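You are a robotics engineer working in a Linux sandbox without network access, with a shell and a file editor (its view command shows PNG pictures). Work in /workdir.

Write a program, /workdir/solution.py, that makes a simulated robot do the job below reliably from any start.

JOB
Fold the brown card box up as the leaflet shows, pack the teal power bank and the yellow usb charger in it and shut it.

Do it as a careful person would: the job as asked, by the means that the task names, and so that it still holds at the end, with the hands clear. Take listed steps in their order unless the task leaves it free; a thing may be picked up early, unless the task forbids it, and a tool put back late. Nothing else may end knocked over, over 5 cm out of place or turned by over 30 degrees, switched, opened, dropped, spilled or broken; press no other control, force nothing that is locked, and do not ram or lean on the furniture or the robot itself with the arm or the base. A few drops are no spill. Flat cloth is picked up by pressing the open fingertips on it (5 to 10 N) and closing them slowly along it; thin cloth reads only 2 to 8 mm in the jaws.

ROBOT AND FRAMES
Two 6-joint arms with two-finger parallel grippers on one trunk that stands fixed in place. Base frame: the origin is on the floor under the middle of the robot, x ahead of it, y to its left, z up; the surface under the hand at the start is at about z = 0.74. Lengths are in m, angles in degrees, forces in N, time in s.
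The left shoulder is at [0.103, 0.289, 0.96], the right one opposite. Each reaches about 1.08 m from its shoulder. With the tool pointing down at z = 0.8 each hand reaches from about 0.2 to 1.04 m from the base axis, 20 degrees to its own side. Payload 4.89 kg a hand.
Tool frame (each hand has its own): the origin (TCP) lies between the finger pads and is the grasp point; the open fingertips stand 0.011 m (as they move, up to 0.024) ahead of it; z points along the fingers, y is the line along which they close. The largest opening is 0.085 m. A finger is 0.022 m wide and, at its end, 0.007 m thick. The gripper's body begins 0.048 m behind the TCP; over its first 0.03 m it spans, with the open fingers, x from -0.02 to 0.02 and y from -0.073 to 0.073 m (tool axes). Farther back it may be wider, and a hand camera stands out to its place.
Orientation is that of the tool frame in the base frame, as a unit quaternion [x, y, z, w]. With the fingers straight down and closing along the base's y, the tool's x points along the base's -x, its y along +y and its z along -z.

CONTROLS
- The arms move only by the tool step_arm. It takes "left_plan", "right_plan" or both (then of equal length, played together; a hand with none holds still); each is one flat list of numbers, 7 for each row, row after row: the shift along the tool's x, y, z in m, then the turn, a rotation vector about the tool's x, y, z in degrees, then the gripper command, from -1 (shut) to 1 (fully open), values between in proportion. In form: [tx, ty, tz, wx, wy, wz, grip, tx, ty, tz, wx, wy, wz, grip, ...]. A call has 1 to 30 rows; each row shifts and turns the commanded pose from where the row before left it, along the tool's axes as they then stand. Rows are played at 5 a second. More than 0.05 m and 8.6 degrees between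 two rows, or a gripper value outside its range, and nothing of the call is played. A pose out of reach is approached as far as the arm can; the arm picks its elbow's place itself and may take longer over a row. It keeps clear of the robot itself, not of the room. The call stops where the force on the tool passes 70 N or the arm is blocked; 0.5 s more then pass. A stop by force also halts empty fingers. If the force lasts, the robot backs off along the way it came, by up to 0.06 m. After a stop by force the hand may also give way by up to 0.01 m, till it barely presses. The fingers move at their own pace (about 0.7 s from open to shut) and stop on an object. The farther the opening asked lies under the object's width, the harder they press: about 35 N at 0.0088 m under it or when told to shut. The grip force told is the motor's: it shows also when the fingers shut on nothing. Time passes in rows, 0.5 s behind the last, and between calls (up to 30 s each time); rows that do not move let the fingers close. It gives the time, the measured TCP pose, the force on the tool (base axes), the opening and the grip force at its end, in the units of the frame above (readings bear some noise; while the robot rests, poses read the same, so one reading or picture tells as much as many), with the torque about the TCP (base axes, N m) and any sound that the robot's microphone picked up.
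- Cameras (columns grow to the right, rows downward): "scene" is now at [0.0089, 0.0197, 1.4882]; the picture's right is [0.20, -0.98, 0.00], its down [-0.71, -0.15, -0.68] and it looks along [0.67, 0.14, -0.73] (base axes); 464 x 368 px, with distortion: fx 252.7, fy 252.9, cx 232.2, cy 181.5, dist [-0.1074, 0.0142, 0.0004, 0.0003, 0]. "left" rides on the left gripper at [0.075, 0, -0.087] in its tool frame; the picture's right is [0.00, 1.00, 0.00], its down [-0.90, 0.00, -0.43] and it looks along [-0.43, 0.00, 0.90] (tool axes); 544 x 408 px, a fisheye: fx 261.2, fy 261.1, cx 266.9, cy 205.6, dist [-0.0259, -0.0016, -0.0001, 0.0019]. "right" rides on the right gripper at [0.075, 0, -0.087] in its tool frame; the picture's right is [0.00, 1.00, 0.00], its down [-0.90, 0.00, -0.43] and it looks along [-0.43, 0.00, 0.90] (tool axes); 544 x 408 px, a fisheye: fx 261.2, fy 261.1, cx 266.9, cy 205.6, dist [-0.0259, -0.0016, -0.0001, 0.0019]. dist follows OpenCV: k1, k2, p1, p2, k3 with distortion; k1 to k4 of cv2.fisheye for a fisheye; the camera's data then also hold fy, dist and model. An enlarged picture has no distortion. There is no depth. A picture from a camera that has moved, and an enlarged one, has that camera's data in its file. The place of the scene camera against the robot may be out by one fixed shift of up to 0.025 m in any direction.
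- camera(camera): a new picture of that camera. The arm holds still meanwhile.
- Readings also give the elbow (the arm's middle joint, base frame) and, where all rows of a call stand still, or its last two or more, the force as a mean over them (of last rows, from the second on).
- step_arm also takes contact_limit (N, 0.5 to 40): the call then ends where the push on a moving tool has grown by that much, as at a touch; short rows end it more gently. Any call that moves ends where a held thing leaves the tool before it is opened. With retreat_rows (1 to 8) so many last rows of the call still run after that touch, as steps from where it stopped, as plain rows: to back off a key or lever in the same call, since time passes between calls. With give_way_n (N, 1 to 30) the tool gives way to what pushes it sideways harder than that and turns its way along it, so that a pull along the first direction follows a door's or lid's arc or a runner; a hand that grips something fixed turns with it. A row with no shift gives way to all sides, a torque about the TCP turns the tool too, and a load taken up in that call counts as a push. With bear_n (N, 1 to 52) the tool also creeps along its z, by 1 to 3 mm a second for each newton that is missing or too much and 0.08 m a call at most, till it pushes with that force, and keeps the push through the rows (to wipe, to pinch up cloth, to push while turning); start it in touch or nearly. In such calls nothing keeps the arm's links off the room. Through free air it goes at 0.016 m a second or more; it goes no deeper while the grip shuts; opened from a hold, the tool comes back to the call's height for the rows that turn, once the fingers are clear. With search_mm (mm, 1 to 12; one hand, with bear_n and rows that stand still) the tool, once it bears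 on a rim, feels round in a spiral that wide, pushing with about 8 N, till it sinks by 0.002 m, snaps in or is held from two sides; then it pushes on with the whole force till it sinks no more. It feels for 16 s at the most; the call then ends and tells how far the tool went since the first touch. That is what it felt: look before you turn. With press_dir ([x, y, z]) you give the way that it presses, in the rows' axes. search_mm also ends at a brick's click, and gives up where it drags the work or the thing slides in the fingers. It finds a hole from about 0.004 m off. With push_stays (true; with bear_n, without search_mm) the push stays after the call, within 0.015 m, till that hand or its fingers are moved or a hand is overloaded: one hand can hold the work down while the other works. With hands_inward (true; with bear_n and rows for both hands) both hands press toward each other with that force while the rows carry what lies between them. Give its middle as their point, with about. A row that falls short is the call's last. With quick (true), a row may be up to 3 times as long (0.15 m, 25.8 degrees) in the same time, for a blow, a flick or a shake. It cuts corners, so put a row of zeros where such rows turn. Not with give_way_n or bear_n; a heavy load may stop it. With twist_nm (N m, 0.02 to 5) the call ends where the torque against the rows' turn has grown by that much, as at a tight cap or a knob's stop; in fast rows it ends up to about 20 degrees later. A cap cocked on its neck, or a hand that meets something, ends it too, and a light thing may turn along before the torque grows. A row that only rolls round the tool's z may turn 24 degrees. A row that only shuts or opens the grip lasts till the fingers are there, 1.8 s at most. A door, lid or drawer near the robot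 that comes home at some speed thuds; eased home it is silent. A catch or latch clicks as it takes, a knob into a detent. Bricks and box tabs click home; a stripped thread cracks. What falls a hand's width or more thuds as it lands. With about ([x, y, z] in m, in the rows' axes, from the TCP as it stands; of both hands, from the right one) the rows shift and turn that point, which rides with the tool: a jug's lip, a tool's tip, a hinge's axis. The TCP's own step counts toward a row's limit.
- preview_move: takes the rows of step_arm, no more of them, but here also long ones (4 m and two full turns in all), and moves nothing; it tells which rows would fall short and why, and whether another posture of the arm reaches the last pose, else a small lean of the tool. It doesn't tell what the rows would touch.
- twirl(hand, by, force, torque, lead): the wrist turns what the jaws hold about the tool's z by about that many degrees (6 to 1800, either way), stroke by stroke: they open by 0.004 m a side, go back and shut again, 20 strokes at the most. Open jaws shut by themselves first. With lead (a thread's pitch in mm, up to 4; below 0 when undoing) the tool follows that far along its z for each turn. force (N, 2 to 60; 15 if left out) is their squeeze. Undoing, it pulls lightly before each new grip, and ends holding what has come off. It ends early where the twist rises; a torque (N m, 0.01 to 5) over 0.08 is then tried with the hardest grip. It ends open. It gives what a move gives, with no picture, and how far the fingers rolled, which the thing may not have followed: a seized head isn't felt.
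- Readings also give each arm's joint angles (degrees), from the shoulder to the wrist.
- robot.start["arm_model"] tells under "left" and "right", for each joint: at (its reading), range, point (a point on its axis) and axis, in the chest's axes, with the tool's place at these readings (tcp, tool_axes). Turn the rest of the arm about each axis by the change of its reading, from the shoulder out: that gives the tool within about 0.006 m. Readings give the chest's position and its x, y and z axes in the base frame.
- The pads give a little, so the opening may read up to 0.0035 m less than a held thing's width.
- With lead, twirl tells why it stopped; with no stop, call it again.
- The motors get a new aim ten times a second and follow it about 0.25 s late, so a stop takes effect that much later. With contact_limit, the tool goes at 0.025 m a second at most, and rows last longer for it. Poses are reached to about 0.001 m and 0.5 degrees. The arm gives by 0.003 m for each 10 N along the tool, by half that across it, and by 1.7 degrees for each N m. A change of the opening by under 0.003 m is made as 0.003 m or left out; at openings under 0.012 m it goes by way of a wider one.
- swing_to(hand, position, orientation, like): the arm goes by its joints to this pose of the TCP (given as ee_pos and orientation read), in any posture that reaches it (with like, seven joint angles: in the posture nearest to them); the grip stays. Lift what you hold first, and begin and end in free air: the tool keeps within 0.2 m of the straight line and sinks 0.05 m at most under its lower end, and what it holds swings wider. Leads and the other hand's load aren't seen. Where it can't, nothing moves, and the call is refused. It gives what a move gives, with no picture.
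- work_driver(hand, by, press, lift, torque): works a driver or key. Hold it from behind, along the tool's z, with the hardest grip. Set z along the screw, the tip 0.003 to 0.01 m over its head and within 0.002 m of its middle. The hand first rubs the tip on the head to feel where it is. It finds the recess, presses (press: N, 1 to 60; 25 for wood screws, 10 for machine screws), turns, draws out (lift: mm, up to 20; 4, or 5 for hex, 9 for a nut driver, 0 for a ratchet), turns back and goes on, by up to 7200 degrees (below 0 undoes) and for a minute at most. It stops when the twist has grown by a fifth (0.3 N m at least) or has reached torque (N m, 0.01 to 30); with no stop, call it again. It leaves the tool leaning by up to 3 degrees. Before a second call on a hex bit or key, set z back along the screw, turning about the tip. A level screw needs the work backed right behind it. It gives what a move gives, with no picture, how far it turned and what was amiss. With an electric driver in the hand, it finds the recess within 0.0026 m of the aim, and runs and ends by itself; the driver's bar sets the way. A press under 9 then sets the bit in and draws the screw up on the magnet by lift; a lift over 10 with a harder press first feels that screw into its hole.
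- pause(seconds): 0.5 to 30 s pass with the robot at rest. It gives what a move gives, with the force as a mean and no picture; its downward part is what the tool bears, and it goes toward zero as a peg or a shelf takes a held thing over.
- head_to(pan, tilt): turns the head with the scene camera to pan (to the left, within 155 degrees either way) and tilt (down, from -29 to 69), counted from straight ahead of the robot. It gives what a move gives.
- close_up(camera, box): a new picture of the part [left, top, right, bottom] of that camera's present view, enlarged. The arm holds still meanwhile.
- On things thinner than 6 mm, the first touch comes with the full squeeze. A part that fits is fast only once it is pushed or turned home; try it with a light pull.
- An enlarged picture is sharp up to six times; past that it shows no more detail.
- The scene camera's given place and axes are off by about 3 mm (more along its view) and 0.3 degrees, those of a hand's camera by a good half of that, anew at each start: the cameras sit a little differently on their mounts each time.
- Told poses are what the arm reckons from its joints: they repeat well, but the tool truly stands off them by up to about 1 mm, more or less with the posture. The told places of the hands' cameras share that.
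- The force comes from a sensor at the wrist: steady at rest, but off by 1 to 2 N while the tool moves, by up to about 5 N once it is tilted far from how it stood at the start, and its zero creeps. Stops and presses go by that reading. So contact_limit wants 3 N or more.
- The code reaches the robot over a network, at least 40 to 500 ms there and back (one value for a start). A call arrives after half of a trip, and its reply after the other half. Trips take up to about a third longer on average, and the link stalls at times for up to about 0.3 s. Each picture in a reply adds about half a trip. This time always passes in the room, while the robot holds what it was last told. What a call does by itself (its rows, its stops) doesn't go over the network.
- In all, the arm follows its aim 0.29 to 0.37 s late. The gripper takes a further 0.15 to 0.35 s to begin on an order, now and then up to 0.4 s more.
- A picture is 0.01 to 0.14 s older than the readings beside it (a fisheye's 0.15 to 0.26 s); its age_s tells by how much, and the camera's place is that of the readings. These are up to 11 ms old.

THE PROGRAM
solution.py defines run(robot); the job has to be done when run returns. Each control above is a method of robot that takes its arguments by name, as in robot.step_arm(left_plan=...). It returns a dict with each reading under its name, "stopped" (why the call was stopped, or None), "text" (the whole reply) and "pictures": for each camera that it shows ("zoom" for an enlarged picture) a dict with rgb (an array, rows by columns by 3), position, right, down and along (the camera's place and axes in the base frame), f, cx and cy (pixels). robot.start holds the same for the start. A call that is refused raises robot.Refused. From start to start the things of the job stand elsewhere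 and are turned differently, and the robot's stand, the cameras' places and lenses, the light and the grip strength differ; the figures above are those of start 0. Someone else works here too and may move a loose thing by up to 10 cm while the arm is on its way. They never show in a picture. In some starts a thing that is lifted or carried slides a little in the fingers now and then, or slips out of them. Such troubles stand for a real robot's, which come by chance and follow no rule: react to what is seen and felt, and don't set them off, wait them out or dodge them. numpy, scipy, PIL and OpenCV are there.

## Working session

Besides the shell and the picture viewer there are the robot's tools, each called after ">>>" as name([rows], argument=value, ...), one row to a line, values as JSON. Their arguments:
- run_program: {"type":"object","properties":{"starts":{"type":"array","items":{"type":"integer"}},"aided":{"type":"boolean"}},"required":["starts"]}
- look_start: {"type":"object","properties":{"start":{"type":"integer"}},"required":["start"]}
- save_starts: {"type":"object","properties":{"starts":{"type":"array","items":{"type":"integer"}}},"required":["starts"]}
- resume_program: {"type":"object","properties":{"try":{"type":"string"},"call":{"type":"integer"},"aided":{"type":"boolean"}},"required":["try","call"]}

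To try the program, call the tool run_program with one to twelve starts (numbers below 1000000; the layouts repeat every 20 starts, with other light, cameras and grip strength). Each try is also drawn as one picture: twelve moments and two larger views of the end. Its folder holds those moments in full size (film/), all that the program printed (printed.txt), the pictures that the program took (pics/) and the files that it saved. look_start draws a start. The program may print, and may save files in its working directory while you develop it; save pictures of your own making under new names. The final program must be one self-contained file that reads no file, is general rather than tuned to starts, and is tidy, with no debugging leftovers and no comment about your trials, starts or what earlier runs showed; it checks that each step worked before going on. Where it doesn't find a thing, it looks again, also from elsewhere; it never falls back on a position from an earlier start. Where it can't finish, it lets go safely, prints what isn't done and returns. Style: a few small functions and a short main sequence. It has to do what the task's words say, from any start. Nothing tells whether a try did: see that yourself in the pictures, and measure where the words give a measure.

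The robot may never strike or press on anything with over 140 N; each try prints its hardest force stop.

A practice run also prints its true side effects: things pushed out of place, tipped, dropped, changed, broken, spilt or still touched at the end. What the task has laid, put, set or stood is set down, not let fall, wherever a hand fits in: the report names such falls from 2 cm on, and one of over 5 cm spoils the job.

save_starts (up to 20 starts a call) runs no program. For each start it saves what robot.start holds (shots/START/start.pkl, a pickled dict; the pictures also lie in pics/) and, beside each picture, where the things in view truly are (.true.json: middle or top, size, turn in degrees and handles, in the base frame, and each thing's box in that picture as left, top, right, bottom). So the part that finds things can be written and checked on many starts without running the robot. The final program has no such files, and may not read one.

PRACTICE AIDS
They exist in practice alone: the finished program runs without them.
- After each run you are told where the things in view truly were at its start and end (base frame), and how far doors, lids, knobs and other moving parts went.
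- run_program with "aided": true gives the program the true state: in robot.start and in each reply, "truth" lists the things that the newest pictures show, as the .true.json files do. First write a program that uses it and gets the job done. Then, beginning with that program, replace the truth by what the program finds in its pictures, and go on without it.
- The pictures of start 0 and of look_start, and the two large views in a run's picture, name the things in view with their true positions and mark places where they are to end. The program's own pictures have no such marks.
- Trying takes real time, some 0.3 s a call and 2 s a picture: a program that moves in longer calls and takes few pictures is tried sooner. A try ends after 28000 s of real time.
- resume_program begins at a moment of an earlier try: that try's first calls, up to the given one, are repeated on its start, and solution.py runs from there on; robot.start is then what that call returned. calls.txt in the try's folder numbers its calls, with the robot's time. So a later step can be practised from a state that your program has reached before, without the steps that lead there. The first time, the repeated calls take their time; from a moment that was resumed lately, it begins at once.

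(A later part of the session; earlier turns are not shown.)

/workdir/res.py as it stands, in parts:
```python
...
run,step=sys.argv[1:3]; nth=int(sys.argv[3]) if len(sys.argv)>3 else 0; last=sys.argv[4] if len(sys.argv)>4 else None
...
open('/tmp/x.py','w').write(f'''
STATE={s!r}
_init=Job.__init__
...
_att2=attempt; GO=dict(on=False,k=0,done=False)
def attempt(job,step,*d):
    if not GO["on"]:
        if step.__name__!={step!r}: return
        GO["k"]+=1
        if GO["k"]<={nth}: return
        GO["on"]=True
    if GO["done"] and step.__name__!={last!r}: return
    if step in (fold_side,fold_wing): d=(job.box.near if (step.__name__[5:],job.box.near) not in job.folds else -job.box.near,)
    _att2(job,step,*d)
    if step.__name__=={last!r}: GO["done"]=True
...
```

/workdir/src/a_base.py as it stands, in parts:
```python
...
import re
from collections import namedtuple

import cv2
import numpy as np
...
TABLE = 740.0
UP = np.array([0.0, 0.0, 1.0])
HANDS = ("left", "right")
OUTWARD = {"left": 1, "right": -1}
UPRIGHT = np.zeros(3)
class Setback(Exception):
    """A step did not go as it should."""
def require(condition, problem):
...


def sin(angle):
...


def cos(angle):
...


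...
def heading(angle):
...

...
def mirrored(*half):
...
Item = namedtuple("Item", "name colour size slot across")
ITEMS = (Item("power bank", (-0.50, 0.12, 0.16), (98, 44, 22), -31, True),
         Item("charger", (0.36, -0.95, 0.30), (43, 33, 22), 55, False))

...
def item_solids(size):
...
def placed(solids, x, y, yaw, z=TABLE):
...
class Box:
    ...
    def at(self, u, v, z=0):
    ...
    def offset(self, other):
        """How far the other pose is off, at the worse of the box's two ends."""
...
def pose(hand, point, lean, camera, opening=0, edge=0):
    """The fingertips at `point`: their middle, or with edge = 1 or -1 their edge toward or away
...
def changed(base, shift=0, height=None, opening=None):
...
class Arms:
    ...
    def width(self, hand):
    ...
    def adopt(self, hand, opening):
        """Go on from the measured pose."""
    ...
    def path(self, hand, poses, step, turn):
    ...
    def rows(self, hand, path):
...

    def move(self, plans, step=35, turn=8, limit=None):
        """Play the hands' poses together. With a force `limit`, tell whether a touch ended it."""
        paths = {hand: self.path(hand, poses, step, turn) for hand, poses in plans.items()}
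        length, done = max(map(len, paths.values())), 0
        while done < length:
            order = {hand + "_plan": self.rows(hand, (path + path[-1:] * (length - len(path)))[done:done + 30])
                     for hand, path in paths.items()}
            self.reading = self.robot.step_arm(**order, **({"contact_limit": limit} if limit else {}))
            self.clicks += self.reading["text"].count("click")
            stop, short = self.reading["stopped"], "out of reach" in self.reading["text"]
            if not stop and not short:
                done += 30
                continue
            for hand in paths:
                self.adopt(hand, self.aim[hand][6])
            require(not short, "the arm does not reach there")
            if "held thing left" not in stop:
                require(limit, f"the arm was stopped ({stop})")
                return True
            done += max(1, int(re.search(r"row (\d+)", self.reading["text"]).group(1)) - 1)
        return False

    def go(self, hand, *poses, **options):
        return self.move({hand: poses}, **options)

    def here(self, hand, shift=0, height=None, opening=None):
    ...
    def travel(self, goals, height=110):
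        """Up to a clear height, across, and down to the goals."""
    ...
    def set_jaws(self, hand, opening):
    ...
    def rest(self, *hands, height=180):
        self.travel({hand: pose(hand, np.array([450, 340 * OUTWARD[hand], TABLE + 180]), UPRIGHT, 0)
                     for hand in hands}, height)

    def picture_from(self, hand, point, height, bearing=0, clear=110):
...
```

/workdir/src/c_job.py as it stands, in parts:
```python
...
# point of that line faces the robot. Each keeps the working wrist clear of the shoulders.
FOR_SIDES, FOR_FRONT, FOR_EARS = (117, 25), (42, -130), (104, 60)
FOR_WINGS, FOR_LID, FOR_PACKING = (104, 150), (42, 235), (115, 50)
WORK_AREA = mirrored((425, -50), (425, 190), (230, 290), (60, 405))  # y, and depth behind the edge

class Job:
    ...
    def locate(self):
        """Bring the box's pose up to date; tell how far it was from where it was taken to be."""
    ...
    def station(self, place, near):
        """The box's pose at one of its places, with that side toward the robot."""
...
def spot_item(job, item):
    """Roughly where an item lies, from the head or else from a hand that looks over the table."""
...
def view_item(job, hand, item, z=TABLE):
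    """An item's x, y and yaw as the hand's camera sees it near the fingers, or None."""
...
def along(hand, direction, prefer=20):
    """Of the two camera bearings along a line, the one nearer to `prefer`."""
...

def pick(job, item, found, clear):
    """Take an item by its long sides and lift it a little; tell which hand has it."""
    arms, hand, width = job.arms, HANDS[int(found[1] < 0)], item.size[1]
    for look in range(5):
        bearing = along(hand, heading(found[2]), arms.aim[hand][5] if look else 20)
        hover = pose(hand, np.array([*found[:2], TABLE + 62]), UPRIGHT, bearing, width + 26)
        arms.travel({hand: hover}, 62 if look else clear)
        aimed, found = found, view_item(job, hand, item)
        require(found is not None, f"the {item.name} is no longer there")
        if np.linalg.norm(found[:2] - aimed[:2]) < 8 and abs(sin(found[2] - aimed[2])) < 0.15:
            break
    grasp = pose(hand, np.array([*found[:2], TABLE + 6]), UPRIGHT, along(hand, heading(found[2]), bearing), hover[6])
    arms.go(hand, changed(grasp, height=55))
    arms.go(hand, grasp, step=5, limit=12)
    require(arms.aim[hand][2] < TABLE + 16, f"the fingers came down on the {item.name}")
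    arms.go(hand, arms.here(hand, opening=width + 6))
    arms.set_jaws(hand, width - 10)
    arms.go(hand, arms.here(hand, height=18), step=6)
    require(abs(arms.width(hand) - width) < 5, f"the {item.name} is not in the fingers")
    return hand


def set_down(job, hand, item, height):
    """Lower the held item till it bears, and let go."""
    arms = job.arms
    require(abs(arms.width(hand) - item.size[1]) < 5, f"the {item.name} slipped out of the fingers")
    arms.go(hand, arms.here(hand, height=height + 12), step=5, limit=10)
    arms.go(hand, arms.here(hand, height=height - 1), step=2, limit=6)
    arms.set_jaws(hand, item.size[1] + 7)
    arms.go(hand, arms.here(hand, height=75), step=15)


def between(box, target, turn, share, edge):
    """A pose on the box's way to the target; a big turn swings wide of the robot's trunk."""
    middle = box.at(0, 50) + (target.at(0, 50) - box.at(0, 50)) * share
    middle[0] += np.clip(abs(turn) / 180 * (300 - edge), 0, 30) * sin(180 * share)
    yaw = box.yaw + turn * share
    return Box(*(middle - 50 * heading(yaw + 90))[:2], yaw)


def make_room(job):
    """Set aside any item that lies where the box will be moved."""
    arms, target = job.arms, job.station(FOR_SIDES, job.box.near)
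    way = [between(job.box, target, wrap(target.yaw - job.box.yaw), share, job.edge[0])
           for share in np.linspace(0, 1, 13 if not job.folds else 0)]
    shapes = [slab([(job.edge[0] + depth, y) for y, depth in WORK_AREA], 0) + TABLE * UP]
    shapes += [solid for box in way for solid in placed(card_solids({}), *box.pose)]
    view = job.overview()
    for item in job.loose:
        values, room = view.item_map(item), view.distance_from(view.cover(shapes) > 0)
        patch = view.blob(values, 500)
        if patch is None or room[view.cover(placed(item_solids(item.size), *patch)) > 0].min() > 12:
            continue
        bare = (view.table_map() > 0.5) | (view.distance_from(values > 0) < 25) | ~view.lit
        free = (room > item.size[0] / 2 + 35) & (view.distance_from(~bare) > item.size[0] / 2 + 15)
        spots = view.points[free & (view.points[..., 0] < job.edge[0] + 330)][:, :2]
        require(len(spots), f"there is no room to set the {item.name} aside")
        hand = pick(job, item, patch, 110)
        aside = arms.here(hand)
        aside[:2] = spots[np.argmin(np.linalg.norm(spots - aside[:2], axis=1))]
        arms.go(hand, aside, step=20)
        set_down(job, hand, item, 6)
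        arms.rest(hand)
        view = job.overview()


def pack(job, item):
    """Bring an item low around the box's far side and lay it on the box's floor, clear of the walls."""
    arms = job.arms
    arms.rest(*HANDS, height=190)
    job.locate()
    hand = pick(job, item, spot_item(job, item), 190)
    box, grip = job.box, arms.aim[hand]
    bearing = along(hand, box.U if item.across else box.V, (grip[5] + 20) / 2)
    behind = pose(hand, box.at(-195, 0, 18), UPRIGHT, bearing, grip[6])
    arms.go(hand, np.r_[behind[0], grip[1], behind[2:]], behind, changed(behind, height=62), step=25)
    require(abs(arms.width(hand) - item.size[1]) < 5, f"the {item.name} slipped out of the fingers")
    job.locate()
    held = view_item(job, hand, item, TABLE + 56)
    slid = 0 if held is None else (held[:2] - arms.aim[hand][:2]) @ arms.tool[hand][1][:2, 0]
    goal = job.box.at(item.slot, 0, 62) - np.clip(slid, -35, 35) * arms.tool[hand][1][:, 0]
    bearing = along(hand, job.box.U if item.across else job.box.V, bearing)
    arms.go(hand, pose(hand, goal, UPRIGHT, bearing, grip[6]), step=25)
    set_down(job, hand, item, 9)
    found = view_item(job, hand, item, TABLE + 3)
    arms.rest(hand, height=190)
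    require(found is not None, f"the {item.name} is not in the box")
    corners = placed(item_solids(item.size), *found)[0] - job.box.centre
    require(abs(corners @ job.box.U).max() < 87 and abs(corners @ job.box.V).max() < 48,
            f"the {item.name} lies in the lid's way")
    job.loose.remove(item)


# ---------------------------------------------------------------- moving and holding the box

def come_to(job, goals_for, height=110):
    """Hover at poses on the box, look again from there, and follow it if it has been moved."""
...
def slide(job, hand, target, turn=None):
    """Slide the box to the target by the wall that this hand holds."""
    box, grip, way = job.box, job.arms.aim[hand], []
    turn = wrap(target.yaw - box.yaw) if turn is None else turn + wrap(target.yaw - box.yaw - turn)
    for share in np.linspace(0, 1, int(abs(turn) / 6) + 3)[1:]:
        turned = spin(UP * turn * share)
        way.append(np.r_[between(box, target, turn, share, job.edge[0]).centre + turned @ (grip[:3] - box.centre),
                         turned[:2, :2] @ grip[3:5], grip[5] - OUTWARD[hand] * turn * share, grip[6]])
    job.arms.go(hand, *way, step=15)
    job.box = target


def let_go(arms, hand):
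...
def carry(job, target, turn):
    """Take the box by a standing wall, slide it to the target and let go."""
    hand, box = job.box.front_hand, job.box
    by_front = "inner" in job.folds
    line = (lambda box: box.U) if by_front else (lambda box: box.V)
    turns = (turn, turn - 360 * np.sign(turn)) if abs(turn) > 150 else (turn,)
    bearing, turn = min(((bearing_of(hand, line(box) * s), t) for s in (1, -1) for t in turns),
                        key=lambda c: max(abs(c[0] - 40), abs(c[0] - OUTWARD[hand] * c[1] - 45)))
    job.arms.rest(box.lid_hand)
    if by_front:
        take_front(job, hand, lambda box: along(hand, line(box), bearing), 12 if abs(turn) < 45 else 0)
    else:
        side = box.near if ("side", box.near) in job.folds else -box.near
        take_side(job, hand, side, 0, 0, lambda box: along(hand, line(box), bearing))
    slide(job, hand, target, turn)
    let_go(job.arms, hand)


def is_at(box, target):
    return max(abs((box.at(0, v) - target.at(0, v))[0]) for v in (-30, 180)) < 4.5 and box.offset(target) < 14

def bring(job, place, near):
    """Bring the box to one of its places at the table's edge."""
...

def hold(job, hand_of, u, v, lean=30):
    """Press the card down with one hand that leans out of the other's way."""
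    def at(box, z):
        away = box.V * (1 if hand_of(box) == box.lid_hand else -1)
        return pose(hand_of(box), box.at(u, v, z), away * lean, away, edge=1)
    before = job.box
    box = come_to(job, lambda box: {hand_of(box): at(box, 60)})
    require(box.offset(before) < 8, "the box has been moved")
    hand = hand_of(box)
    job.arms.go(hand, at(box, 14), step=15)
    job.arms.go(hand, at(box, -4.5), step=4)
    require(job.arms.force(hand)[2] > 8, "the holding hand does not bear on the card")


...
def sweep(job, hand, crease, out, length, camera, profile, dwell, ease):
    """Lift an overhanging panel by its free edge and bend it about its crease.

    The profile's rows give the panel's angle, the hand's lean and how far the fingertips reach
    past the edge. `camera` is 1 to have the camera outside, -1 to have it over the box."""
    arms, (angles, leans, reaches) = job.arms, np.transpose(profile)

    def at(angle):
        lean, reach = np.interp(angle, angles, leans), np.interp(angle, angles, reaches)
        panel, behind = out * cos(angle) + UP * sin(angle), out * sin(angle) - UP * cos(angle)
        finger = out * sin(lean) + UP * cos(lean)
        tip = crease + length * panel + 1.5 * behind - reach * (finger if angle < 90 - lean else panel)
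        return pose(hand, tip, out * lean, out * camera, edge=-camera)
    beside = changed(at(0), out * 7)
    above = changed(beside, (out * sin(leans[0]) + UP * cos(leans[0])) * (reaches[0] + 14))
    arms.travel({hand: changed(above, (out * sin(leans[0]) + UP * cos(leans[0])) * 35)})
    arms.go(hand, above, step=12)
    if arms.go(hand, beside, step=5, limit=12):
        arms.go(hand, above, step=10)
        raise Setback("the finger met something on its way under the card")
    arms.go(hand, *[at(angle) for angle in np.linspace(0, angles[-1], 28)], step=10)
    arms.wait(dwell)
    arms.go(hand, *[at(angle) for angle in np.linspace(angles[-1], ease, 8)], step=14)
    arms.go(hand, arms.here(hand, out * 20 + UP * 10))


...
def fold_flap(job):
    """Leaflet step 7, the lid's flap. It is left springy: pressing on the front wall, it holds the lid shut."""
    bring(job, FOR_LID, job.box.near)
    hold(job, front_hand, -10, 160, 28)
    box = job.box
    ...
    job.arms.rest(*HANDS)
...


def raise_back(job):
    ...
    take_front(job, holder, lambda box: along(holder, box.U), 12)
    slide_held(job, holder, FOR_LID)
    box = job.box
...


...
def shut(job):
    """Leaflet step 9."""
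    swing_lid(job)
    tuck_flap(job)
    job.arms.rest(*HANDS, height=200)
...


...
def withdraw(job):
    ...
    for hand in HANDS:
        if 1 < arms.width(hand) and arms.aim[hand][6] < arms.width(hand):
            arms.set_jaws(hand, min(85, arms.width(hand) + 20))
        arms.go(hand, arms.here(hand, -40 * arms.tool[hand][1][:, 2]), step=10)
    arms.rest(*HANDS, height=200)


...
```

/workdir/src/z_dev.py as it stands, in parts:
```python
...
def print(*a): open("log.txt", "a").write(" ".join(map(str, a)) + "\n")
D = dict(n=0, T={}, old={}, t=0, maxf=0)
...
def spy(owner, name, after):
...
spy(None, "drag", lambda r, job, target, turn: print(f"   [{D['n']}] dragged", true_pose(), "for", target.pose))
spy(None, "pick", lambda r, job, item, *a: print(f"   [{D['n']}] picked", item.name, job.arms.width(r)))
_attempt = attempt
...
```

```bash
cd /workdir && python3 - <<'E'
p='src/c_job.py'; s=open(p).read()
s=s.replace('''FOR_SIDES, FOR_FRONT, FOR_EARS = (117, 25), (42, -130), (104, 60)
FOR_WINGS, FOR_LID, FOR_PACKING = (104, 150), (42, 235), (115, 50)
WORK_AREA = mirrored((425, -50), (425, 190), (230, 290), (60, 405))''','''FOR_SIDES, FOR_FRONT, FOR_EARS, FOR_WINGS = (117, 25), (42, -162), (104, 60), (104, 155)
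FOR_FLAP, FOR_BACK, FOR_PACKING = (42, 266), (42, 232), (115, 50)
WORK_AREA = mirrored((450, -50), (450, 185), (230, 290), (60, 405))''')
s=s.replace("bring(job, FOR_LID,","bring(job, FOR_FLAP,").replace("holder, FOR_LID)","holder, FOR_BACK)")
s=s.replace('''    arms.travel({hand: changed(above, (out * sin(leans[0]) + UP * cos(leans[0])) * 35)})
''','''    arms.travel({hand: changed(above, UP * 35)})
''')
s=s.replace('''        if 1 < arms.width(hand) and arms.aim[hand][6] < arms.width(hand):
            arms.set_jaws(hand, min(85, arms.width(hand) + 20))
        arms.go(hand, arms.here(hand, -40 * arms.tool[hand][1][:, 2]), step=10)
    arms.rest(*HANDS, height=200)
''','''        with suppress(Setback):
            if 1 < arms.width(hand) and arms.aim[hand][6] < arms.width(hand):
                arms.set_jaws(hand, min(85, arms.width(hand) + 20))
            arms.go(hand, arms.here(hand, -25 * arms.tool[hand][1][:, 2]), step=10)
    for hand in HANDS:
        with suppress(Setback):
            arms.rest(hand, height=200)
''')
open(p,'w').write(s)
p='src/a_base.py'; s=open(p).read()
s=s.replace("from collections import namedtuple\n","from collections import namedtuple\nfrom contextlib import suppress\n")
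open(p,'w').write(s)
p='res.py'; s=open(p).read()
s=s.replace('''    if not GO["on"]:
        if step''','''    if not GO["on"]:
        if step.__name__=={step!r} and GO["k"]=={nth} and ROOM: _att2(job,make_room)
        if step''').replace("STATE={s!r}","STATE={s!r}; ROOM={'ROOM' in __import__('os').environ}")
open(p,'w').write(s)
E
ROOM=1 python3 res.py 029_start8 raise_front
```

```text
resume 029_start8 call 104
```

>>> resume_program(try="029_start8", call=104, aided=true)

```text
start 8: the program ran to its end; ended at 1004 s after 329 calls; force stops 0; side effects: none; picture: runs/032_start8/film.png
truly, at the start (base frame, m): brown card box middle [0.512, 0.03, 0.741], turned 146.0 degrees; teal power bank middle [0.478, 0.313, 0.751], turned -130.0 degrees; brown card box inside top [0.511, 0.028, 0.743], turned 146.0 degrees; yellow usb charger middle [0.595, -0.276, 0.751], turned -169.0 degrees; brown card box left back ear middle [0.562, -0.108, 0.741], turned to 0.0 degrees (shut 90.0, open 0.0); brown card box left lid wing middle [0.506, -0.173, 0.741], turned to 0.0 degrees (shut 90.0, open 0.0); brown card box left side middle [0.61, -0.037, 0.741], turned to 0.0 degrees (shut 90.0, open 0.0); brown card box right front ear middle [0.463, 0.17, 0.741], turned to -0.0 degrees (shut 90.0, open 0.0); leaflet middle [0.85, -0.102, 0.873], turned -86.0 degrees; brown card box lid middle [0.418, -0.11, 0.741], turned to -0.0 degrees (shut 90.0, open 0.0); brown card box back wall middle [0.463, -0.042, 0.741], turned to -0.0 degrees (shut 90.0, open 0.0); brown card box inner wall middle [0.589, 0.144, 0.741], turned to 0.0 degrees (shut 90.0, open 0.0); brown card box lid flap middle [0.375, -0.174, 0.741], turned to 0.0 degrees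 (shut 90.0, open 0.0); brown card box wall top middle [0.574, 0.123, 0.741], turned to -0.0 degrees (shut 90.0, open 0.0); brown card box front wall middle [0.56, 0.102, 0.741], turned to -0.0 degrees (shut 90.0, open 0.0); brown card box left front ear middle [0.66, 0.037, 0.741], turned to -0.0 degrees (shut 90.0, open 0.0)
truly, at the end (base frame, m): brown card box middle [0.262, 0.045, 0.741], turned -178.0 degrees; teal power bank middle [0.295, 0.047, 0.754], turned -178.0 degrees; brown card box inside top [0.262, 0.043, 0.743], turned -178.0 degrees; yellow usb charger middle [0.328, 0.06, 0.776], turned -120.0 degrees; brown card box wall top middle [0.26, 0.106, 0.787], turned to 82.4 degrees (shut 90.0, open 0.0); brown card box left lid wing middle [0.357, -0.082, 0.828], turned to 91.1 degrees (shut 90.0, open 0.0); brown card box front wall middle [0.26, 0.109, 0.764], turned to 89.4 degrees (shut 90.0, open 0.0); brown card box inner wall middle [0.26, 0.102, 0.765], turned to 96.6 degrees (shut 90.0, open 0.0); brown card box left side middle [0.358, 0.048, 0.764], turned to 91.5 degrees (shut 90.0, open 0.0); brown card box lid flap middle [0.266, -0.128, 0.871], turned to 71.1 degrees (shut 90.0, open 0.0); brown card box lid middle [0.266, -0.094, 0.814], turned to 0.3 degrees (shut 90.0, open 0.0); leaflet middle [0.85, -0.102, 0.873], turned -86.0 degrees; brown card box left back ear middle [0.334, -0.012, 0.763], turned to 94.3 degrees (shut 90.0, open 0.0); brown card box right side middle [0.165, 0.042, 0.764], turned to 90.1 degrees (shut 90.0, open 0.0)
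truly, parts that move: brown card box left back ear turns from 90 (shut) to 0 (open) degrees: 0 at the start, 0 to 158.9 on the way, 94.3 at the end; brown card box left lid wing turns from 90 (shut) to 0 (open) degrees: 0 at the start, 0 to 152.5 on the way, 91.1 at the end; brown card box left side turns from 90 (shut) to 0 (open) degrees: 0 at the start, 0 to 91.5 on the way, 91.5 at the end; brown card box right front ear turns from 90 (shut) to 0 (open) degrees: -0 at the start, -0 to 106.6 on the way, 89.6 at the end; brown card box lid turns from 90 (shut) to 0 (open) degrees: -0 at the start, -0 to 9.6 on the way, 0.3 at the end; brown card box back wall turns from 90 (shut) to 0 (open) degrees: -0 at the start, -0.3 to 89.9 on the way, 43.8 at the end; brown card box inner wall turns from 90 (shut) to 0 (open) degrees: 0 at the start, 0 to 108.3 on the way, 96.6 at the end; brown card box lid flap turns from 90 (shut) to 0 (open) degrees: 0 at the start, 0 to 122.7 on the way, 71.1 at the end
```

```bash
cd /workdir && cat runs/$(ls runs | tail -1)/log.txt | cut -c1-250
```

```text
   [105] lfe=87 ls=78 rfe=84 rs=73
[106] t=269 make_room | [393. -49.   0.] 
   [118] picked power bank 44.1
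[125] t=299 raise_front | [393. -49.   0.] 
   [146] fw=84 iw=4 rfe=89 rs=90 wt=5
   [150] measured ('front', 48.0) fw=46 iw=1 rfe=87 wt=1
[150] t=363 roll_front | [318. 164.  -1.] 
   [153] fw=91 iw=28 lfe=99 ls=86 rfe=99 wt=66
   [172] heard: click, click
[175] t=431 fold_back_ears | [319. 162.   0.] fw=89 iw=97 lfe=90 ls=89 rfe=90 wt=82
   [187] lbe=159
   [193] lbe=95 rbe=161
   [201] rbe=96
   [202] measured (('back ear', -1), 96.0) (('back ear', 1), 96.0) 
[202] t=513 fold_wing -1 | [378. -59.   0.] 
   [222] llw=152
   [227] llw=91
   [228] measured (('wing', -1), 92.0) 
[228] t=589 fold_wing 1 | [ 379. -153.    0.] 
   [242] left hand out of reach, approached as far as the arm can: row 5 (row 5: the arm would meet the other arm; short by 0.01 m and 3.0 degrees)
fold wing: the arm does not reach there
   [252] force 54 2
   [253] force 54 2
   [254] force 54 2
   [255] force 54 3
   [256] force 53 3
   [257] rlw=154
   [257] force 54 3
   [258] force 54 2
   [259] force 53 1
   [262] rlw=92
   [263] measured (('wing', 1), 92.0) 
[263] t=694 fold_flap | [384. 157. 180.] 
   [278] force 53 1
   [279] force 53 3
   [280] force 53 3
   [281] force 53 3
   [282] force 53 4
   [283] lf=123
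   [283] force 53 3
   [284] force 53 2
   [285] force 53 2
   [287] measured ('flap', 72.0) lf=71
[287] t=754 raise_back | [320. 269. 180.] 
   [300] bw=90 l=8
   [308] measured ('back', 46.0) bw=46 l=1
[308] t=812 pack power bank | [391.  51. 179.] 
   [319] picked power bank 44.1
   [326] stopped in row 4 (left hand): the force on the tool changed by as much as was asked; the commanded pose now lies on the row's line, as far along as th
pack: the power bank lies in the lid's way
   [350] picked power bank 44.1
[362] t=898 pack charger | [ 286.   47. -177.] 
   [373] picked charger 32.800000000000004
   [378] stopped in row 8 (right hand): the held thing left the tool; the commanded pose is now the measured one
pack: row 1 steps farther than a row can; nothing moved
   [386] locate err [-0.3 -1.   0.2] agree 0.93 moved 31
   [389] bw=44 ls=92
   [404] stopped in row 4 (left hand): the force on the tool changed by as much as was asked; the commanded pose now lies on the row's line, as far along as th
pack: the fingers came down on the charger
   [410] locate err [-0.3 -1.   0.4] agree 0.93 moved 1
   [428] stopped in row 5 (left hand): the force on the tool changed by as much as was asked; the commanded pose now lies on the row's line, as far along as th
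pack: the fingers came down on the charger
The box is not finished: it got no further than this step: pack.
[432] t=1004 end [ 262.   45. -178.]  | locate err mean [ 0.5 -0.1  0. ] sd [0.6 0.6 0.2]
```

```bash
cd /workdir && grep -n "" runs/032_start8/full.txt | sed -n '135,140p;203,260p' | sed -E 's/ (bw|iw|fw|lbe|lfe|llw|rbe|rfe|rlw|rs|ls|wt|lf|l)=[0-9-]+//g' | cut -d: -f2- | cut -c1-150
```

```text
[239] step_arm [383. 157. 180.] [448.7 339.8 942.7][ 0.1 -1.  -0.1]0.0 [381.8 217.1 783.7][0.7 0.3 0.6]38.3
[240] step_arm [383. 157. 180.] [448.7 339.8 942.7][ 0.2 -0.8 -0.6]0.0 [381.1 216.6 873.8][1.1 1.  0.1]38.3
[241] close_up [383. 157. 180.] 
[242] step_arm [383. 157. 180.] [436.6 264.5 928.2][11.6 17.6  2.9]0.0 [377.7 213.1 872.4][-12.  -16.7  -2.6]38.3
[243] step_arm [383. 157. 180.] [435.9 266.1 948.7][12.9  7.4 -5.8]0.0 [378.3 216.1 877.5][-13.1  -8.3   6.8]38.3
[244] step_arm [383. 157. 180.] [435.8 265.9 948.6][13.1  7.1 -6.6]0.0 [378.2 216.4 874.2][-12.6  -7.1   6.8]58.3
[307] step_arm [391.  51. 179.] [446.5 335.5 944.5][ 0.2 -1.  -0.2]0.0 [ 448.8 -338.3  941.5][0.2 0.6 1. ]0.0
[308] close_up [391.  51. 179.] 
[309] step_arm [391.  51. 179.] [446.6 335.3 944.5][ 0.3 -0.6  0. ]0.0 [ 448.9 -338.4  941.2][0.6 1.6 1.1]0.0
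[310] close_up [391.  51. 179.] 
[311] camera [391.  51. 179.] 
[312] step_arm [391.  51. 179.] [599.3 386.8 823.4][ 0.2 -0.3  0.2]70.5 [ 449.  -338.4  941.3][0.8 1.2 1.2]0.0
[313] pause [391.  51. 179.] [599.2 386.8 823.6][ 0.2 -0.6  0.3]70.5 [ 449.  -338.4  941.3][0.5 1.1 1.1]0.0
[314] camera [391.  51. 179.] 
[315] step_arm [391.  51. 179.] [593.6 384.2 816.2][ 0.3 -0.6  0.5]70.5 [ 449.  -338.4  941.3][0.7 1.2 1.1]0.0
[316] step_arm [391.  51. 179.] [594.6 386.3 767.5][ 0.4 -0.8  0.5]70.5 [ 449.  -338.4  941.3][0.7 1.1 1.2]0.0
[317] step_arm [391.  51. 179.] [594.4 386.  772.7][-0.2 -0.5 -0.5]50.5 [ 449.  -338.4  941.3][0.8 1.1 1.2]0.0
[318] step_arm [391.  51. 179.] [594.5 386.  774.2][ 0.1 -0.6 -0.4]44.1 [ 449.  -338.4  941.3][0.8 1.4 1.1]0.0
[319] step_arm [391.  51. 179.] [594.4 385.5 786.3][ 0.  -0.2 -2.1]44.1 [ 449.  -338.4  941.3][0.8 1.  1. ]0.0
[320] step_arm [391.  51. 179.] [583.7  47.7 819.2][ 0.1 -0.5 -1.3]44.1 [ 449.  -338.4  941.3][0.7 1.1 1.2]0.0
[321] close_up [391.  51. 179.] 
[322] pause [391.  51. 179.] [583.6  47.8 819.2][ 0.5 -0.5 -1.5]44.1 [ 449.  -338.3  941.3][0.7 1.2 1.4]0.0
[323] camera [391.  51. 179.] 
[324] step_arm [ 286.   47. -177.] [437.6  50.2 815.6][ 0.3 -0.5 -1. ]44.1 [ 448.9 -338.3  941.3][0.7 1.6 0.8]0.0
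[325] step_arm [ 286.   47. -177.] [438.6  51.3 774.8][ 0.2 -0.9 -0.9]44.1 [ 449.  -338.4  941.3][0.7 1.7 0.7]0.0
[326] step_arm [ 286.   47. -177.] [439.2  51.4 773.5][-0.8 -0.5  2.6]44.1 [ 449.  -338.4  941.3][0.7 1.5 0.7]0.0
[327] step_arm [ 286.   47. -177.] [439.   51.6 770.9][ 0.  -0.5  0.5]51.6 [ 449.  -338.4  941.3][0.6 1.5 0.7]0.0
[328] step_arm [ 286.   47. -177.] [439.1  51.6 835.2][ 0.  -0.7 -0.8]51.6 [ 449.  -338.4  941.3][0.7 1.1 1. ]0.0
[329] pause [ 286.   47. -177.] [439.1  51.6 835.1][ 0.3 -0.7 -0.5]51.6 [ 449.  -338.4  941.3][0.6 1.2 0.8]0.0
[330] camera [ 286.   47. -177.] 
[331] step_arm [ 286.   47. -177.] [449.2 340.5 944.2][ 0.5 -0.5  0.1]0.0 [ 449.1 -338.3  941.3][0.4 1.3 0.6]0.0
[332] step_arm [ 286.   47. -177.] [449.4 340.6 968.6][ 0.4 -0.6 -0.7]0.0 [ 449.  -338.4  941.3][0.5 1.5 0.6]0.0
[333] step_arm [ 286.   47. -177.] [449.4 340.6 968.5][ 0.5 -0.7 -0.5]0.0 [ 449.1 -338.4  965.9][0.6 0.8 0.4]0.0
[334] step_arm [ 286.   47. -177.] [449.3 340.5 943.8][ 0.7 -0.3  0.4]0.0 [ 449.1 -338.4  965.8][0.2 1.  0.2]0.0
[335] step_arm [ 286.   47. -177.] [449.3 340.4 943.9][ 0.3 -0.5 -0.1]0.0 [ 448.8 -338.2  941.2][0.7 0.6 0.8]0.0
[336] step_arm [ 286.   47. -177.] [449.4 340.5 943.3][0.6 0.1 0.4]0.0 [ 448.4 -338.2  941.1][1.2 1.  1.8]0.0
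[337] close_up [ 286.   47. -177.] 
[338] close_up [ 286.   47. -177.] 
[339] camera [ 286.   47. -177.] 
[340] step_arm [ 286.   47. -177.] [460.6  54.8 817.4][ 0.3 -0.5  0. ]69.9 [ 448.6 -338.2  941.3][1.3 1.  2. ]0.0
[341] pause [ 286.   47. -177.] [460.6  55.2 817.3][ 0.  -0.8 -0.2]69.9 [ 448.6 -338.2  941.3][1.2 1.2 1.8]0.0
[342] camera [ 286.   47. -177.] 
[343] step_arm [ 286.   47. -177.] [436.7  56.2 817.2][ 0.2 -0.6 -0.2]69.9 [ 448.6 -338.3  941.3][1.1 0.9 1.7]0.0
[344] pause [ 286.   47. -177.] [436.8  56.3 817.1][ 0.7 -0.7  0. ]69.9 [ 448.6 -338.3  941.3][0.9 0.8 1.6]0.0
[345] camera [ 286.   47. -177.] 
[346] step_arm [ 286.   47. -177.] [436.7  56.1 810.5][ 0.5 -0.9  0. ]69.9 [ 448.6 -338.2  941.3][0.9 0.9 1.6]0.0
[347] step_arm [ 286.   47. -177.] [437.1  56.1 761.8][ 0.2 -0.8  0.1]69.9 [ 448.5 -338.2  941.3][1.1 0.9 1.6]0.0
[348] step_arm [ 286.   47. -177.] [436.6  55.8 766.4][ 0.5 -0.3 -0.4]49.9 [ 448.5 -338.2  941.3][1.1 1.  1.6]0.0
[349] step_arm [ 286.   47. -177.] [436.9  56.  768. ][ 0.5 -0.5 -0.7]44.1 [ 448.6 -338.2  941.3][1.1 1.  1.7]0.0
[350] step_arm [ 286.   47. -177.] [436.9  55.7 780.1][ 0.3 -0.5 -1.7]44.1 [ 448.6 -338.2  941.3][1.  1.  1.9]0.0
[351] step_arm [ 286.   47. -177.] [481.1  57.9 824.2][ 0.3  0.  -1.9]44.1 [ 448.6 -338.2  941.3][1.  0.9 1.7]0.0
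[352] close_up [ 286.   47. -177.] 
[353] pause [ 286.   47. -177.] [481.2  57.8 824.3][ 0.   0.  -1.6]44.1 [ 448.6 -338.2  941.3][1.  0.9 1.6]0.0
[354] camera [ 286.   47. -177.] 
[355] step_arm [ 286.   47. -177.] [318.4  48.1 824.5][ 0.3 -0.7 -1.4]44.1 [ 448.5 -338.2  941.3][0.7 1.  1.5]0.0
[356] step_arm [ 286.   47. -177.] [318.2  47.6 784. ][ 0.6 -0.4 -1.2]44.1 [ 448.6 -338.2  941.3][0.8 1.  1.3]0.0
[357] step_arm [ 286.   47. -177.] [318.3  47.7 770.6][ 0.1 -0.6 -0.8]44.1 [ 448.6 -338.2  941.3][0.8 1.2 1.6]0.0
[358] step_arm [ 286.   47. -177.] [318.   47.7 768. ][ 0.  -0.5 -0.1]51.6 [ 448.6 -338.2  941.3][0.7 1.1 1.3]0.0
[359] step_arm [ 286.   47. -177.] [318.  48. 835.][ 0.1 -0.5 -0.9]51.6 [ 448.5 -338.2  941.3][0.7 1.2 1.5]0.0
[360] pause [ 286.   47. -177.] [318.   47.9 834.9][ 0.6 -0.4 -1.2]51.6 [ 448.5 -338.2  941.3][0.7 1.3 1.4]0.0
[361] camera [ 286.   47. -177.] 
[362] step_arm [ 286.   47. -177.] [449.2 340.2 943.1][ 0.7 -0.9  0.1]0.0 [ 448.6 -338.2  941.3][1.5 1.3 1.4]0.0
[363] step_arm [ 286.   47. -177.] [449.1 340.  943.3][ 0.  -0.2  0.2]0.0 [ 448.5 -338.2  941.2][0.1 1.6 1.5]0.0
[364] close_up [ 286.   47. -177.] 
```

View /workdir/runs/032_start8/film.png

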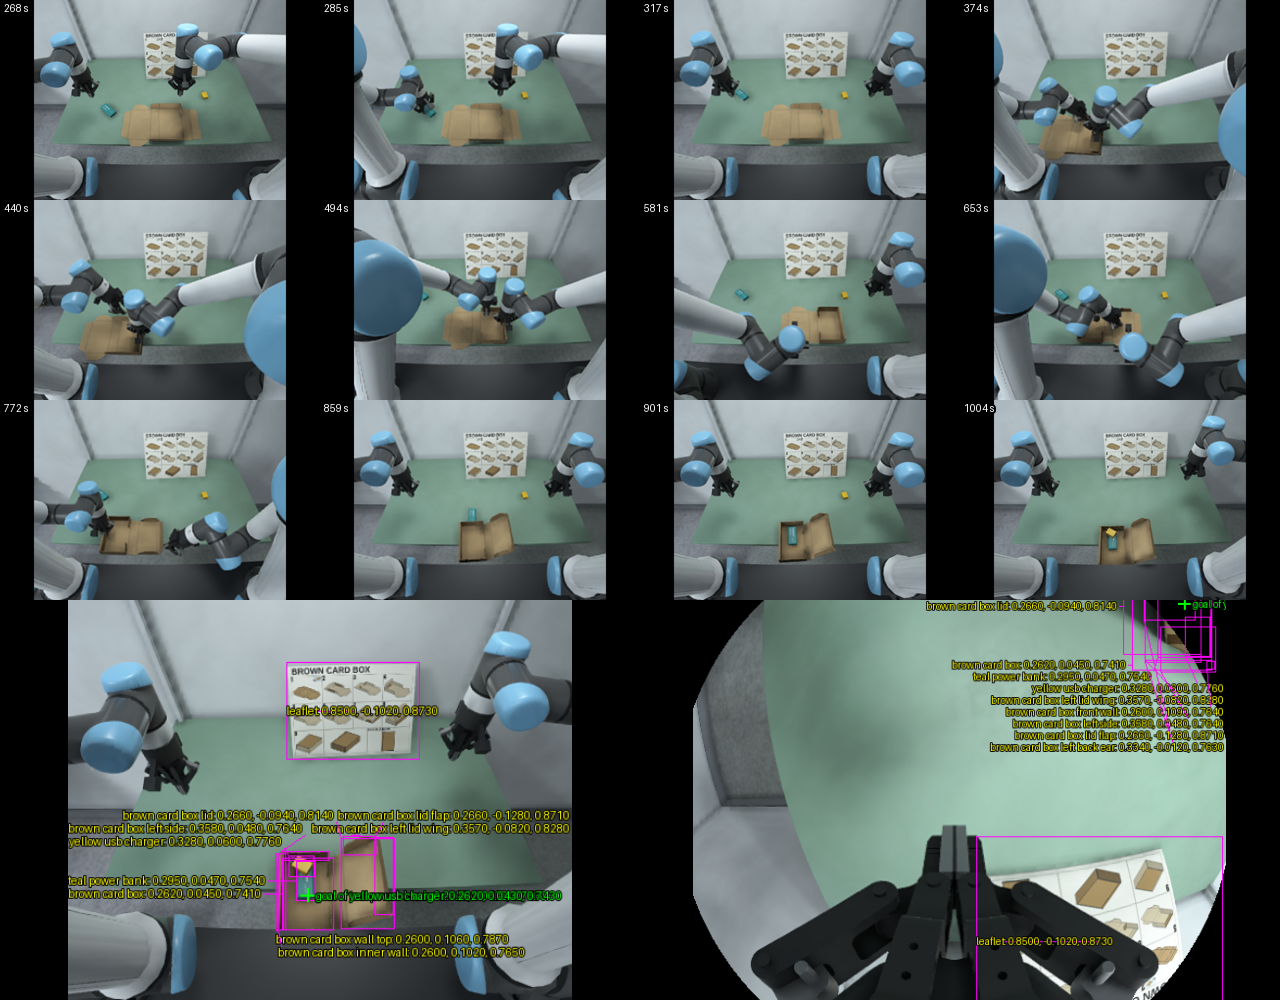

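```bash
cd /workdir && grep -n "" runs/032_start8/full.txt | sed -n '267,284p' | sed -E 's/ (bw|iw|fw|lbe|lfe|llw|rbe|rfe|rlw|rs|ls|wt|lf|l)=[0-9-]+//g' | cut -d: -f2- | cut -c1-150; grep -a "\[378\]" runs/032_start8/log.txt; python3 - <<'E'
import json
for l in open('/workdir/runs/032_start8/truth.jsonl'):
    d=json.loads(l)
    if 364<d['n']<400: print(d['n'],d['call'],d['T'].get('yuc'))
E
ls runs/032_start8/pics | tail -32 | grep png | tr '\n' ' '
```

```text
[371] step_arm [ 286.   47. -177.] [449.1 340.1 943.4][-0.3 -0.3  0. ]0.0 [ 587.7 -274.4  766.1][1.  0.7 0.3]39.1
[372] step_arm [ 286.   47. -177.] [449.1 340.1 943.4][-0.3 -0.4  0.1]0.0 [ 587.7 -274.2  767.4][0.4 0.8 0.3]32.8
[373] step_arm [ 286.   47. -177.] [449.1 340.1 943.4][-0.2 -0.2 -0.1]0.0 [ 587.9 -274.2  780.3][ 0.8  1.3 -1.3]32.8
[374] step_arm [ 286.   47. -177.] [449.  340.1 943.4][-0.5 -0.1  0. ]0.0 [480.5  59.8 825.4][0.6 0.8 0.1]32.8
[375] close_up [ 286.   47. -177.] 
[376] pause [ 286.   47. -177.] [449.1 340.1 943.4][-0.2 -0.3 -0.1]0.0 [480.6  59.8 825.2][0.5 0.7 0.1]32.8
[377] camera [ 286.   47. -177.] 
[378] step_arm [ 263.   43. -179.] [449.3 340.1 943.1][ 0.2 -0.5 -0.4]0.0 [332.8  56.5 841.2][0.8 2.1 0.9]23.2
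[379] step_arm [ 263.   43. -179.] [449.1 340.3 968.2][-0.3 -0.5 -0.4]0.0 [333.4  56.7 841.7][-0.1  1.   1.3]23.2
[380] step_arm [ 263.   43. -179.] [449.2 340.3 968.2][-0.1 -0.6 -0.5]0.0 [333.6  56.5 839.5][0.  1.1 1.7]43.2
[381] step_arm [ 263.   43. -179.] [449.2 340.3 968.2][-0.4 -0.5 -0.2]0.0 [332.7  56.5 864.4][ 1.   0.4 -0.1]43.2
[382] step_arm [ 263.   43. -179.] [448.5 340.  943.2][ 0.  -0.2  0. ]0.0 [332.7  56.4 864.4][1.1 0.4 0.2]43.2
[383] step_arm [ 263.   43. -179.] [448.5 340.  943.3][ 0.3 -0.2  0.4]0.0 [ 544.3 -337.2  962.7][0.8 0.9 1. ]0.0
[384] step_arm [ 263.   43. -179.] [448.6 340.  943.4][ 0.1 -0.3 -0.3]0.0 [ 544.6 -337.2  962.9][1.  1.2 1. ]0.0
[385] close_up [ 263.   43. -179.] 
[386] close_up [ 263.   43. -179.] 
[387] camera [ 263.   43. -179.] 
[388] step_arm [ 263.   43. -179.] [343.   55.7 820.3][ 0.1 -0.4 -0.2]58.9 [ 544.7 -337.2  962.9][1.  1.6 0.7]0.0
   [378] stopped in row 8 (right hand): the held thing left the tool; the commanded pose is now the measured one
365 camera {'centre': [0.595, -0.276, 0.751], 'yaw': -169.0, 'now': None, 'tilt': 0}
368 camera {'centre': [0.595, -0.276, 0.751], 'yaw': -169.0, 'now': None, 'tilt': 0}
375 close_up {'centre': [0.481, 0.065, 0.796], 'yaw': -87.0, 'now': None, 'tilt': 0}
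377 camera {'centre': [0.481, 0.065, 0.796], 'yaw': -87.0, 'now': None, 'tilt': 0}
385 close_up {'centre': [0.329, 0.058, 0.776], 'yaw': -120.0, 'now': None, 'tilt': 180}
386 close_up {'centre': [0.329, 0.058, 0.776], 'yaw': -120.0, 'now': None, 'tilt': 180}
387 camera {'centre': [0.329, 0.058, 0.776], 'yaw': -120.0, 'now': None, 'tilt': 180}
390 camera {'centre': [0.329, 0.058, 0.776], 'yaw': -120.0, 'now': None, 'tilt': 180}
393 camera {'centre': [0.329, 0.058, 0.776], 'yaw': -120.0, 'now': None, 'tilt': 180}
396 camera {'centre': [0.329, 0.058, 0.776], 'yaw': -120.0, 'now': None, 'tilt': 180}
399 camera {'centre': [0.329, 0.058, 0.776], 'yaw': -120.0, 'now': None, 'tilt': 180}
426_right.png 435_zoom.png 436_zoom.png 437_scene.png 440_left.png 443_left.png 446_left.png 449_left.png 452_left.png 460_zoom.png 461_scene.png 464_left.png 467_left.png 470_left.png 473_left.png 476_left.png 
```

```bash
cd /workdir && python3 - <<'E'
p='src/a_base.py'; s=open(p).read()
a=s.index('    def move(self'); b=s.index('    def go(self')
s=s[:a]+'''    def move(self, plans, step=35, turn=8, limit=None, carrying=False):
        """Play the hands' poses together. With a force `limit`, tell whether a touch ended it."""
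        paths = {hand: self.path(hand, poses, step, turn) for hand, poses in plans.items()}
        length = max(map(len, paths.values()))
        paths = {hand: path + path[-1:] * (length - len(path)) for hand, path in paths.items()}
        for first in range(0, length, 30):
            order = {hand + "_plan": self.rows(hand, path[first:first + 30]) for hand, path in paths.items()}
            self.reading = self.robot.step_arm(**order, **({"contact_limit": limit} if limit else {}))
            self.clicks += self.reading["text"].count("click")
            stop, short = self.reading["stopped"], "out of reach" in self.reading["text"]
            if not stop and not short:
                continue
            for hand in paths:
                self.adopt(hand, self.aim[hand][6])
            require(not short, "the arm does not reach there")
            if "held thing left" not in stop:
                require(limit, f"the arm was stopped ({stop})")
                return True
            require(not carrying, "it slipped out of the fingers")
            done = min(first + int(re.search(r"row (\\d+)", self.reading["text"]).group(1)), length - 1)
            return self.move({hand: path[done:] for hand, path in paths.items()}, step, turn, limit)
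        return False

'''+s[b:]
s=s.replace('''        self.travel({hand: pose(hand, np.array([450, 340 * OUTWARD[hand], TABLE + 180]), UPRIGHT, 0)
                     for hand in hands}, height)
''','''        """Take the hands aside, and make sure that they are where they are reckoned to be."""
        goals = {hand: pose(hand, np.array([450, 410 * OUTWARD[hand], TABLE + 180]), UPRIGHT, 0) for hand in hands}
        goals = {hand: goal for hand, goal in goals.items() if abs(goal - self.aim[hand]).max() > 1}
        if goals:
            self.travel(goals, height)
        for hand in goals:
            if np.linalg.norm(np.array(self.reading[hand + "_ee_pos"]) * 1000 - self.tool[hand][0]) > 3:
                self.adopt(hand, 0)
''')
s=s.replace('''ITEMS = (Item("power bank", (-0.50, 0.12, 0.16), (98, 44, 22), -31, True),
         Item("charger", (0.36, -0.95, 0.30), (43, 33, 22), 55, False))''','''ITEMS = (Item("charger", (0.36, -0.95, 0.30), (43, 33, 22), 54, False),
         Item("power bank", (-0.50, 0.12, 0.16), (98, 44, 22), -25, True))''')
open(p,'w').write(s)

p='src/c_job.py'; s=open(p).read()
a=s.index('def pick(job'); b=s.index('def between(')
s=s[:a]+'''def pick(job, item, found, clear):
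    """Take an item by its long sides and lift it a little; tell which hand has it."""
    arms, hand, width = job.arms, HANDS[int(found[1] < 0)], item.size[1]
    for look in range(5):
        bearing = along(hand, heading(found[2]), arms.aim[hand][5] if look else 20)
        hover = pose(hand, np.array([*found[:2], TABLE + 62]), UPRIGHT, bearing, width + 24)
        arms.travel({hand: hover}, 62 if look else clear)
        aimed, found = found, view_item(job, hand, item)
        require(found is not None, f"the {item.name} is no longer there")
        if np.linalg.norm(found[:2] - aimed[:2]) < 8 and abs(sin(found[2] - aimed[2])) < 0.15:
            break
    grasp = pose(hand, np.array([*found[:2], TABLE + 5]), UPRIGHT, along(hand, heading(found[2]), bearing), hover[6])
    arms.go(hand, changed(grasp, height=55))
    arms.go(hand, grasp, step=5, limit=12)
    require(arms.aim[hand][2] < TABLE + 16, f"the fingers came down on the {item.name}")
    arms.go(hand, arms.here(hand, opening=width + 6))
    if arms.set_jaws(hand, width - 10) < width - 5:  # it lies on its side
        arms.set_jaws(hand, item.size[2] - 10)
    arms.go(hand, arms.here(hand, height=20), step=6, carrying=True)
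    require(holds(arms, hand), f"the {item.name} is not in the fingers")
    return hand


def holds(arms, hand):
    return arms.width(hand) > arms.aim[hand][6] + 4


def set_down(job, hand, floor):
    """Lower the held item till it bears, and let go. It is kept if it meets something on the way."""
    arms = job.arms
    require(holds(arms, hand), "it slipped out of the fingers")
    if not arms.go(hand, arms.here(hand, height=floor + 12), step=5, limit=7, carrying=True):
        arms.go(hand, arms.here(hand, height=floor + 3), step=2, limit=6, carrying=True)
    if arms.aim[hand][2] > TABLE + floor + 24:
        return False
    arms.set_jaws(hand, arms.width(hand) + 8)
    arms.go(hand, arms.here(hand, height=75), step=15)
    return True


'''+s[b:]
s=s.replace('''        arms.go(hand, aside, step=20)
        set_down(job, hand, item, 6)
''','''        arms.go(hand, aside, step=20, carrying=True)
        set_down(job, hand, 0)
''')
a=s.index('def pack(job'); b=s.index('# ---------------------------------------------------------------- moving and holding')
s=s[:a]+'''def pack(job, item):
    """Bring an item low around the box's far side and lay it on the box's floor, clear of the walls."""
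    arms = job.arms
    settle(job)
    hand = pick(job, item, spot_item(job, item), 190)
    grip = arms.aim[hand]

    def over(box, u, z):
        bearing = along(hand, box.U if item.across else box.V, (grip[5] + 20) / 2)
        return pose(hand, box.at(u, 0, z), UPRIGHT, bearing, grip[6])
    behind = over(job.box, -195, 20)
    if np.linalg.norm(grip[:2] - job.box.centre[:2]) > 215:
        arms.go(hand, np.r_[behind[0], grip[1], behind[2:]], behind, step=25, carrying=True)
    arms.go(hand, arms.here(hand, height=74), over(job.box, item.slot, 74), step=20, carrying=True)
    job.locate()
    arms.go(hand, over(job.box, item.slot, 74), carrying=True)
    if not set_down(job, hand, 3):
        arms.go(hand, arms.here(hand, height=80), changed(behind, height=80), step=20, carrying=True)
        set_down(job, hand, 0)
        raise Setback(f"the {item.name} caught on something in the box")
    found = view_item(job, hand, item, TABLE + 3)
    arms.rest(hand, height=190)
    require(found is not None, f"the {item.name} is not in the box")
    corners = placed(item_solids(item.size), *found)[0] - job.box.centre
    require(abs(corners @ job.box.U).max() < 87 and abs(corners @ job.box.V).max() < 48,
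            f"the {item.name} lies in the lid's way")
    job.loose.remove(item)


'''+s[b:]
s=s.replace('''    let_go(job.arms, hand)


def is_at''','''    let_go(job.arms, hand)
    job.arms.rest(hand)


def is_at''')
s=s.replace('''def hold(job, hand_of''','''def settle(job):
    """Bring the open box back to its place for packing, if it has been moved far."""
    job.arms.rest(*HANDS, height=190)
    job.locate()
    if job.box.offset(job.station(FOR_PACKING, job.box.near)) > 20:
        bring(job, FOR_PACKING, job.box.near)


def hold(job, hand_of''')
s=s.replace('''    """Leaflet step 9."""
''','''    """Leaflet step 9."""
    settle(job)
''')
s=s.replace("job.arms.go(hand, *way, step=15)","job.arms.go(hand, *way, step=15, carrying=True)")
open(p,'w').write(s)
p='src/z_dev.py'; s=open(p).read()
s=s.replace('''spy(None, "pick",''','''def item_state(job, hand):
    return [(short(n), (np.array(t["centre"]) * 1000 - job.arms.aim[hand][:3]).round(), t["yaw"], t.get("tilt")) for n, t in D["T"].items() if "box" not in n and "leaf" not in n and np.linalg.norm(np.array(t["centre"]) * 1000 - job.arms.aim[hand][:3]) < 100]
_sd = set_down
def set_down(job, hand, floor):
    print(f"   [{D['n']}] in hand", item_state(job, hand)); r = _sd(job, hand, floor); print(f"   [{D['n']}] set", r, item_state(job, hand)); return r
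spy(None, "pick",''')
open(p,'w').write(s)
E
python3 res.py 032_start8 fold_wing 1
```

```text
resume 032_start8 call 228
```

```bash
cd /workdir && sed -n '1,2p;103,107p;227,229p' runs/032_start8/calls.txt; grep -a "^\[22[6-9]\]" runs/032_start8/full.txt | cut -c1-30
```

```text
1 1.1 s pause
2 2.4 s head_to
103 267.6 s pause
104 267.8 s camera
105 269.1 s pause
106 269.4 s camera
107 269.7 s camera
227 589.4 s pause
228 589.6 s camera
229 590.4 s close_up
[226] step_arm [ 379. -153.   
[227] pause [ 379. -153.    0.
[228] camera [ 379. -153.    0
[229] close_up [ 379. -153.   
```

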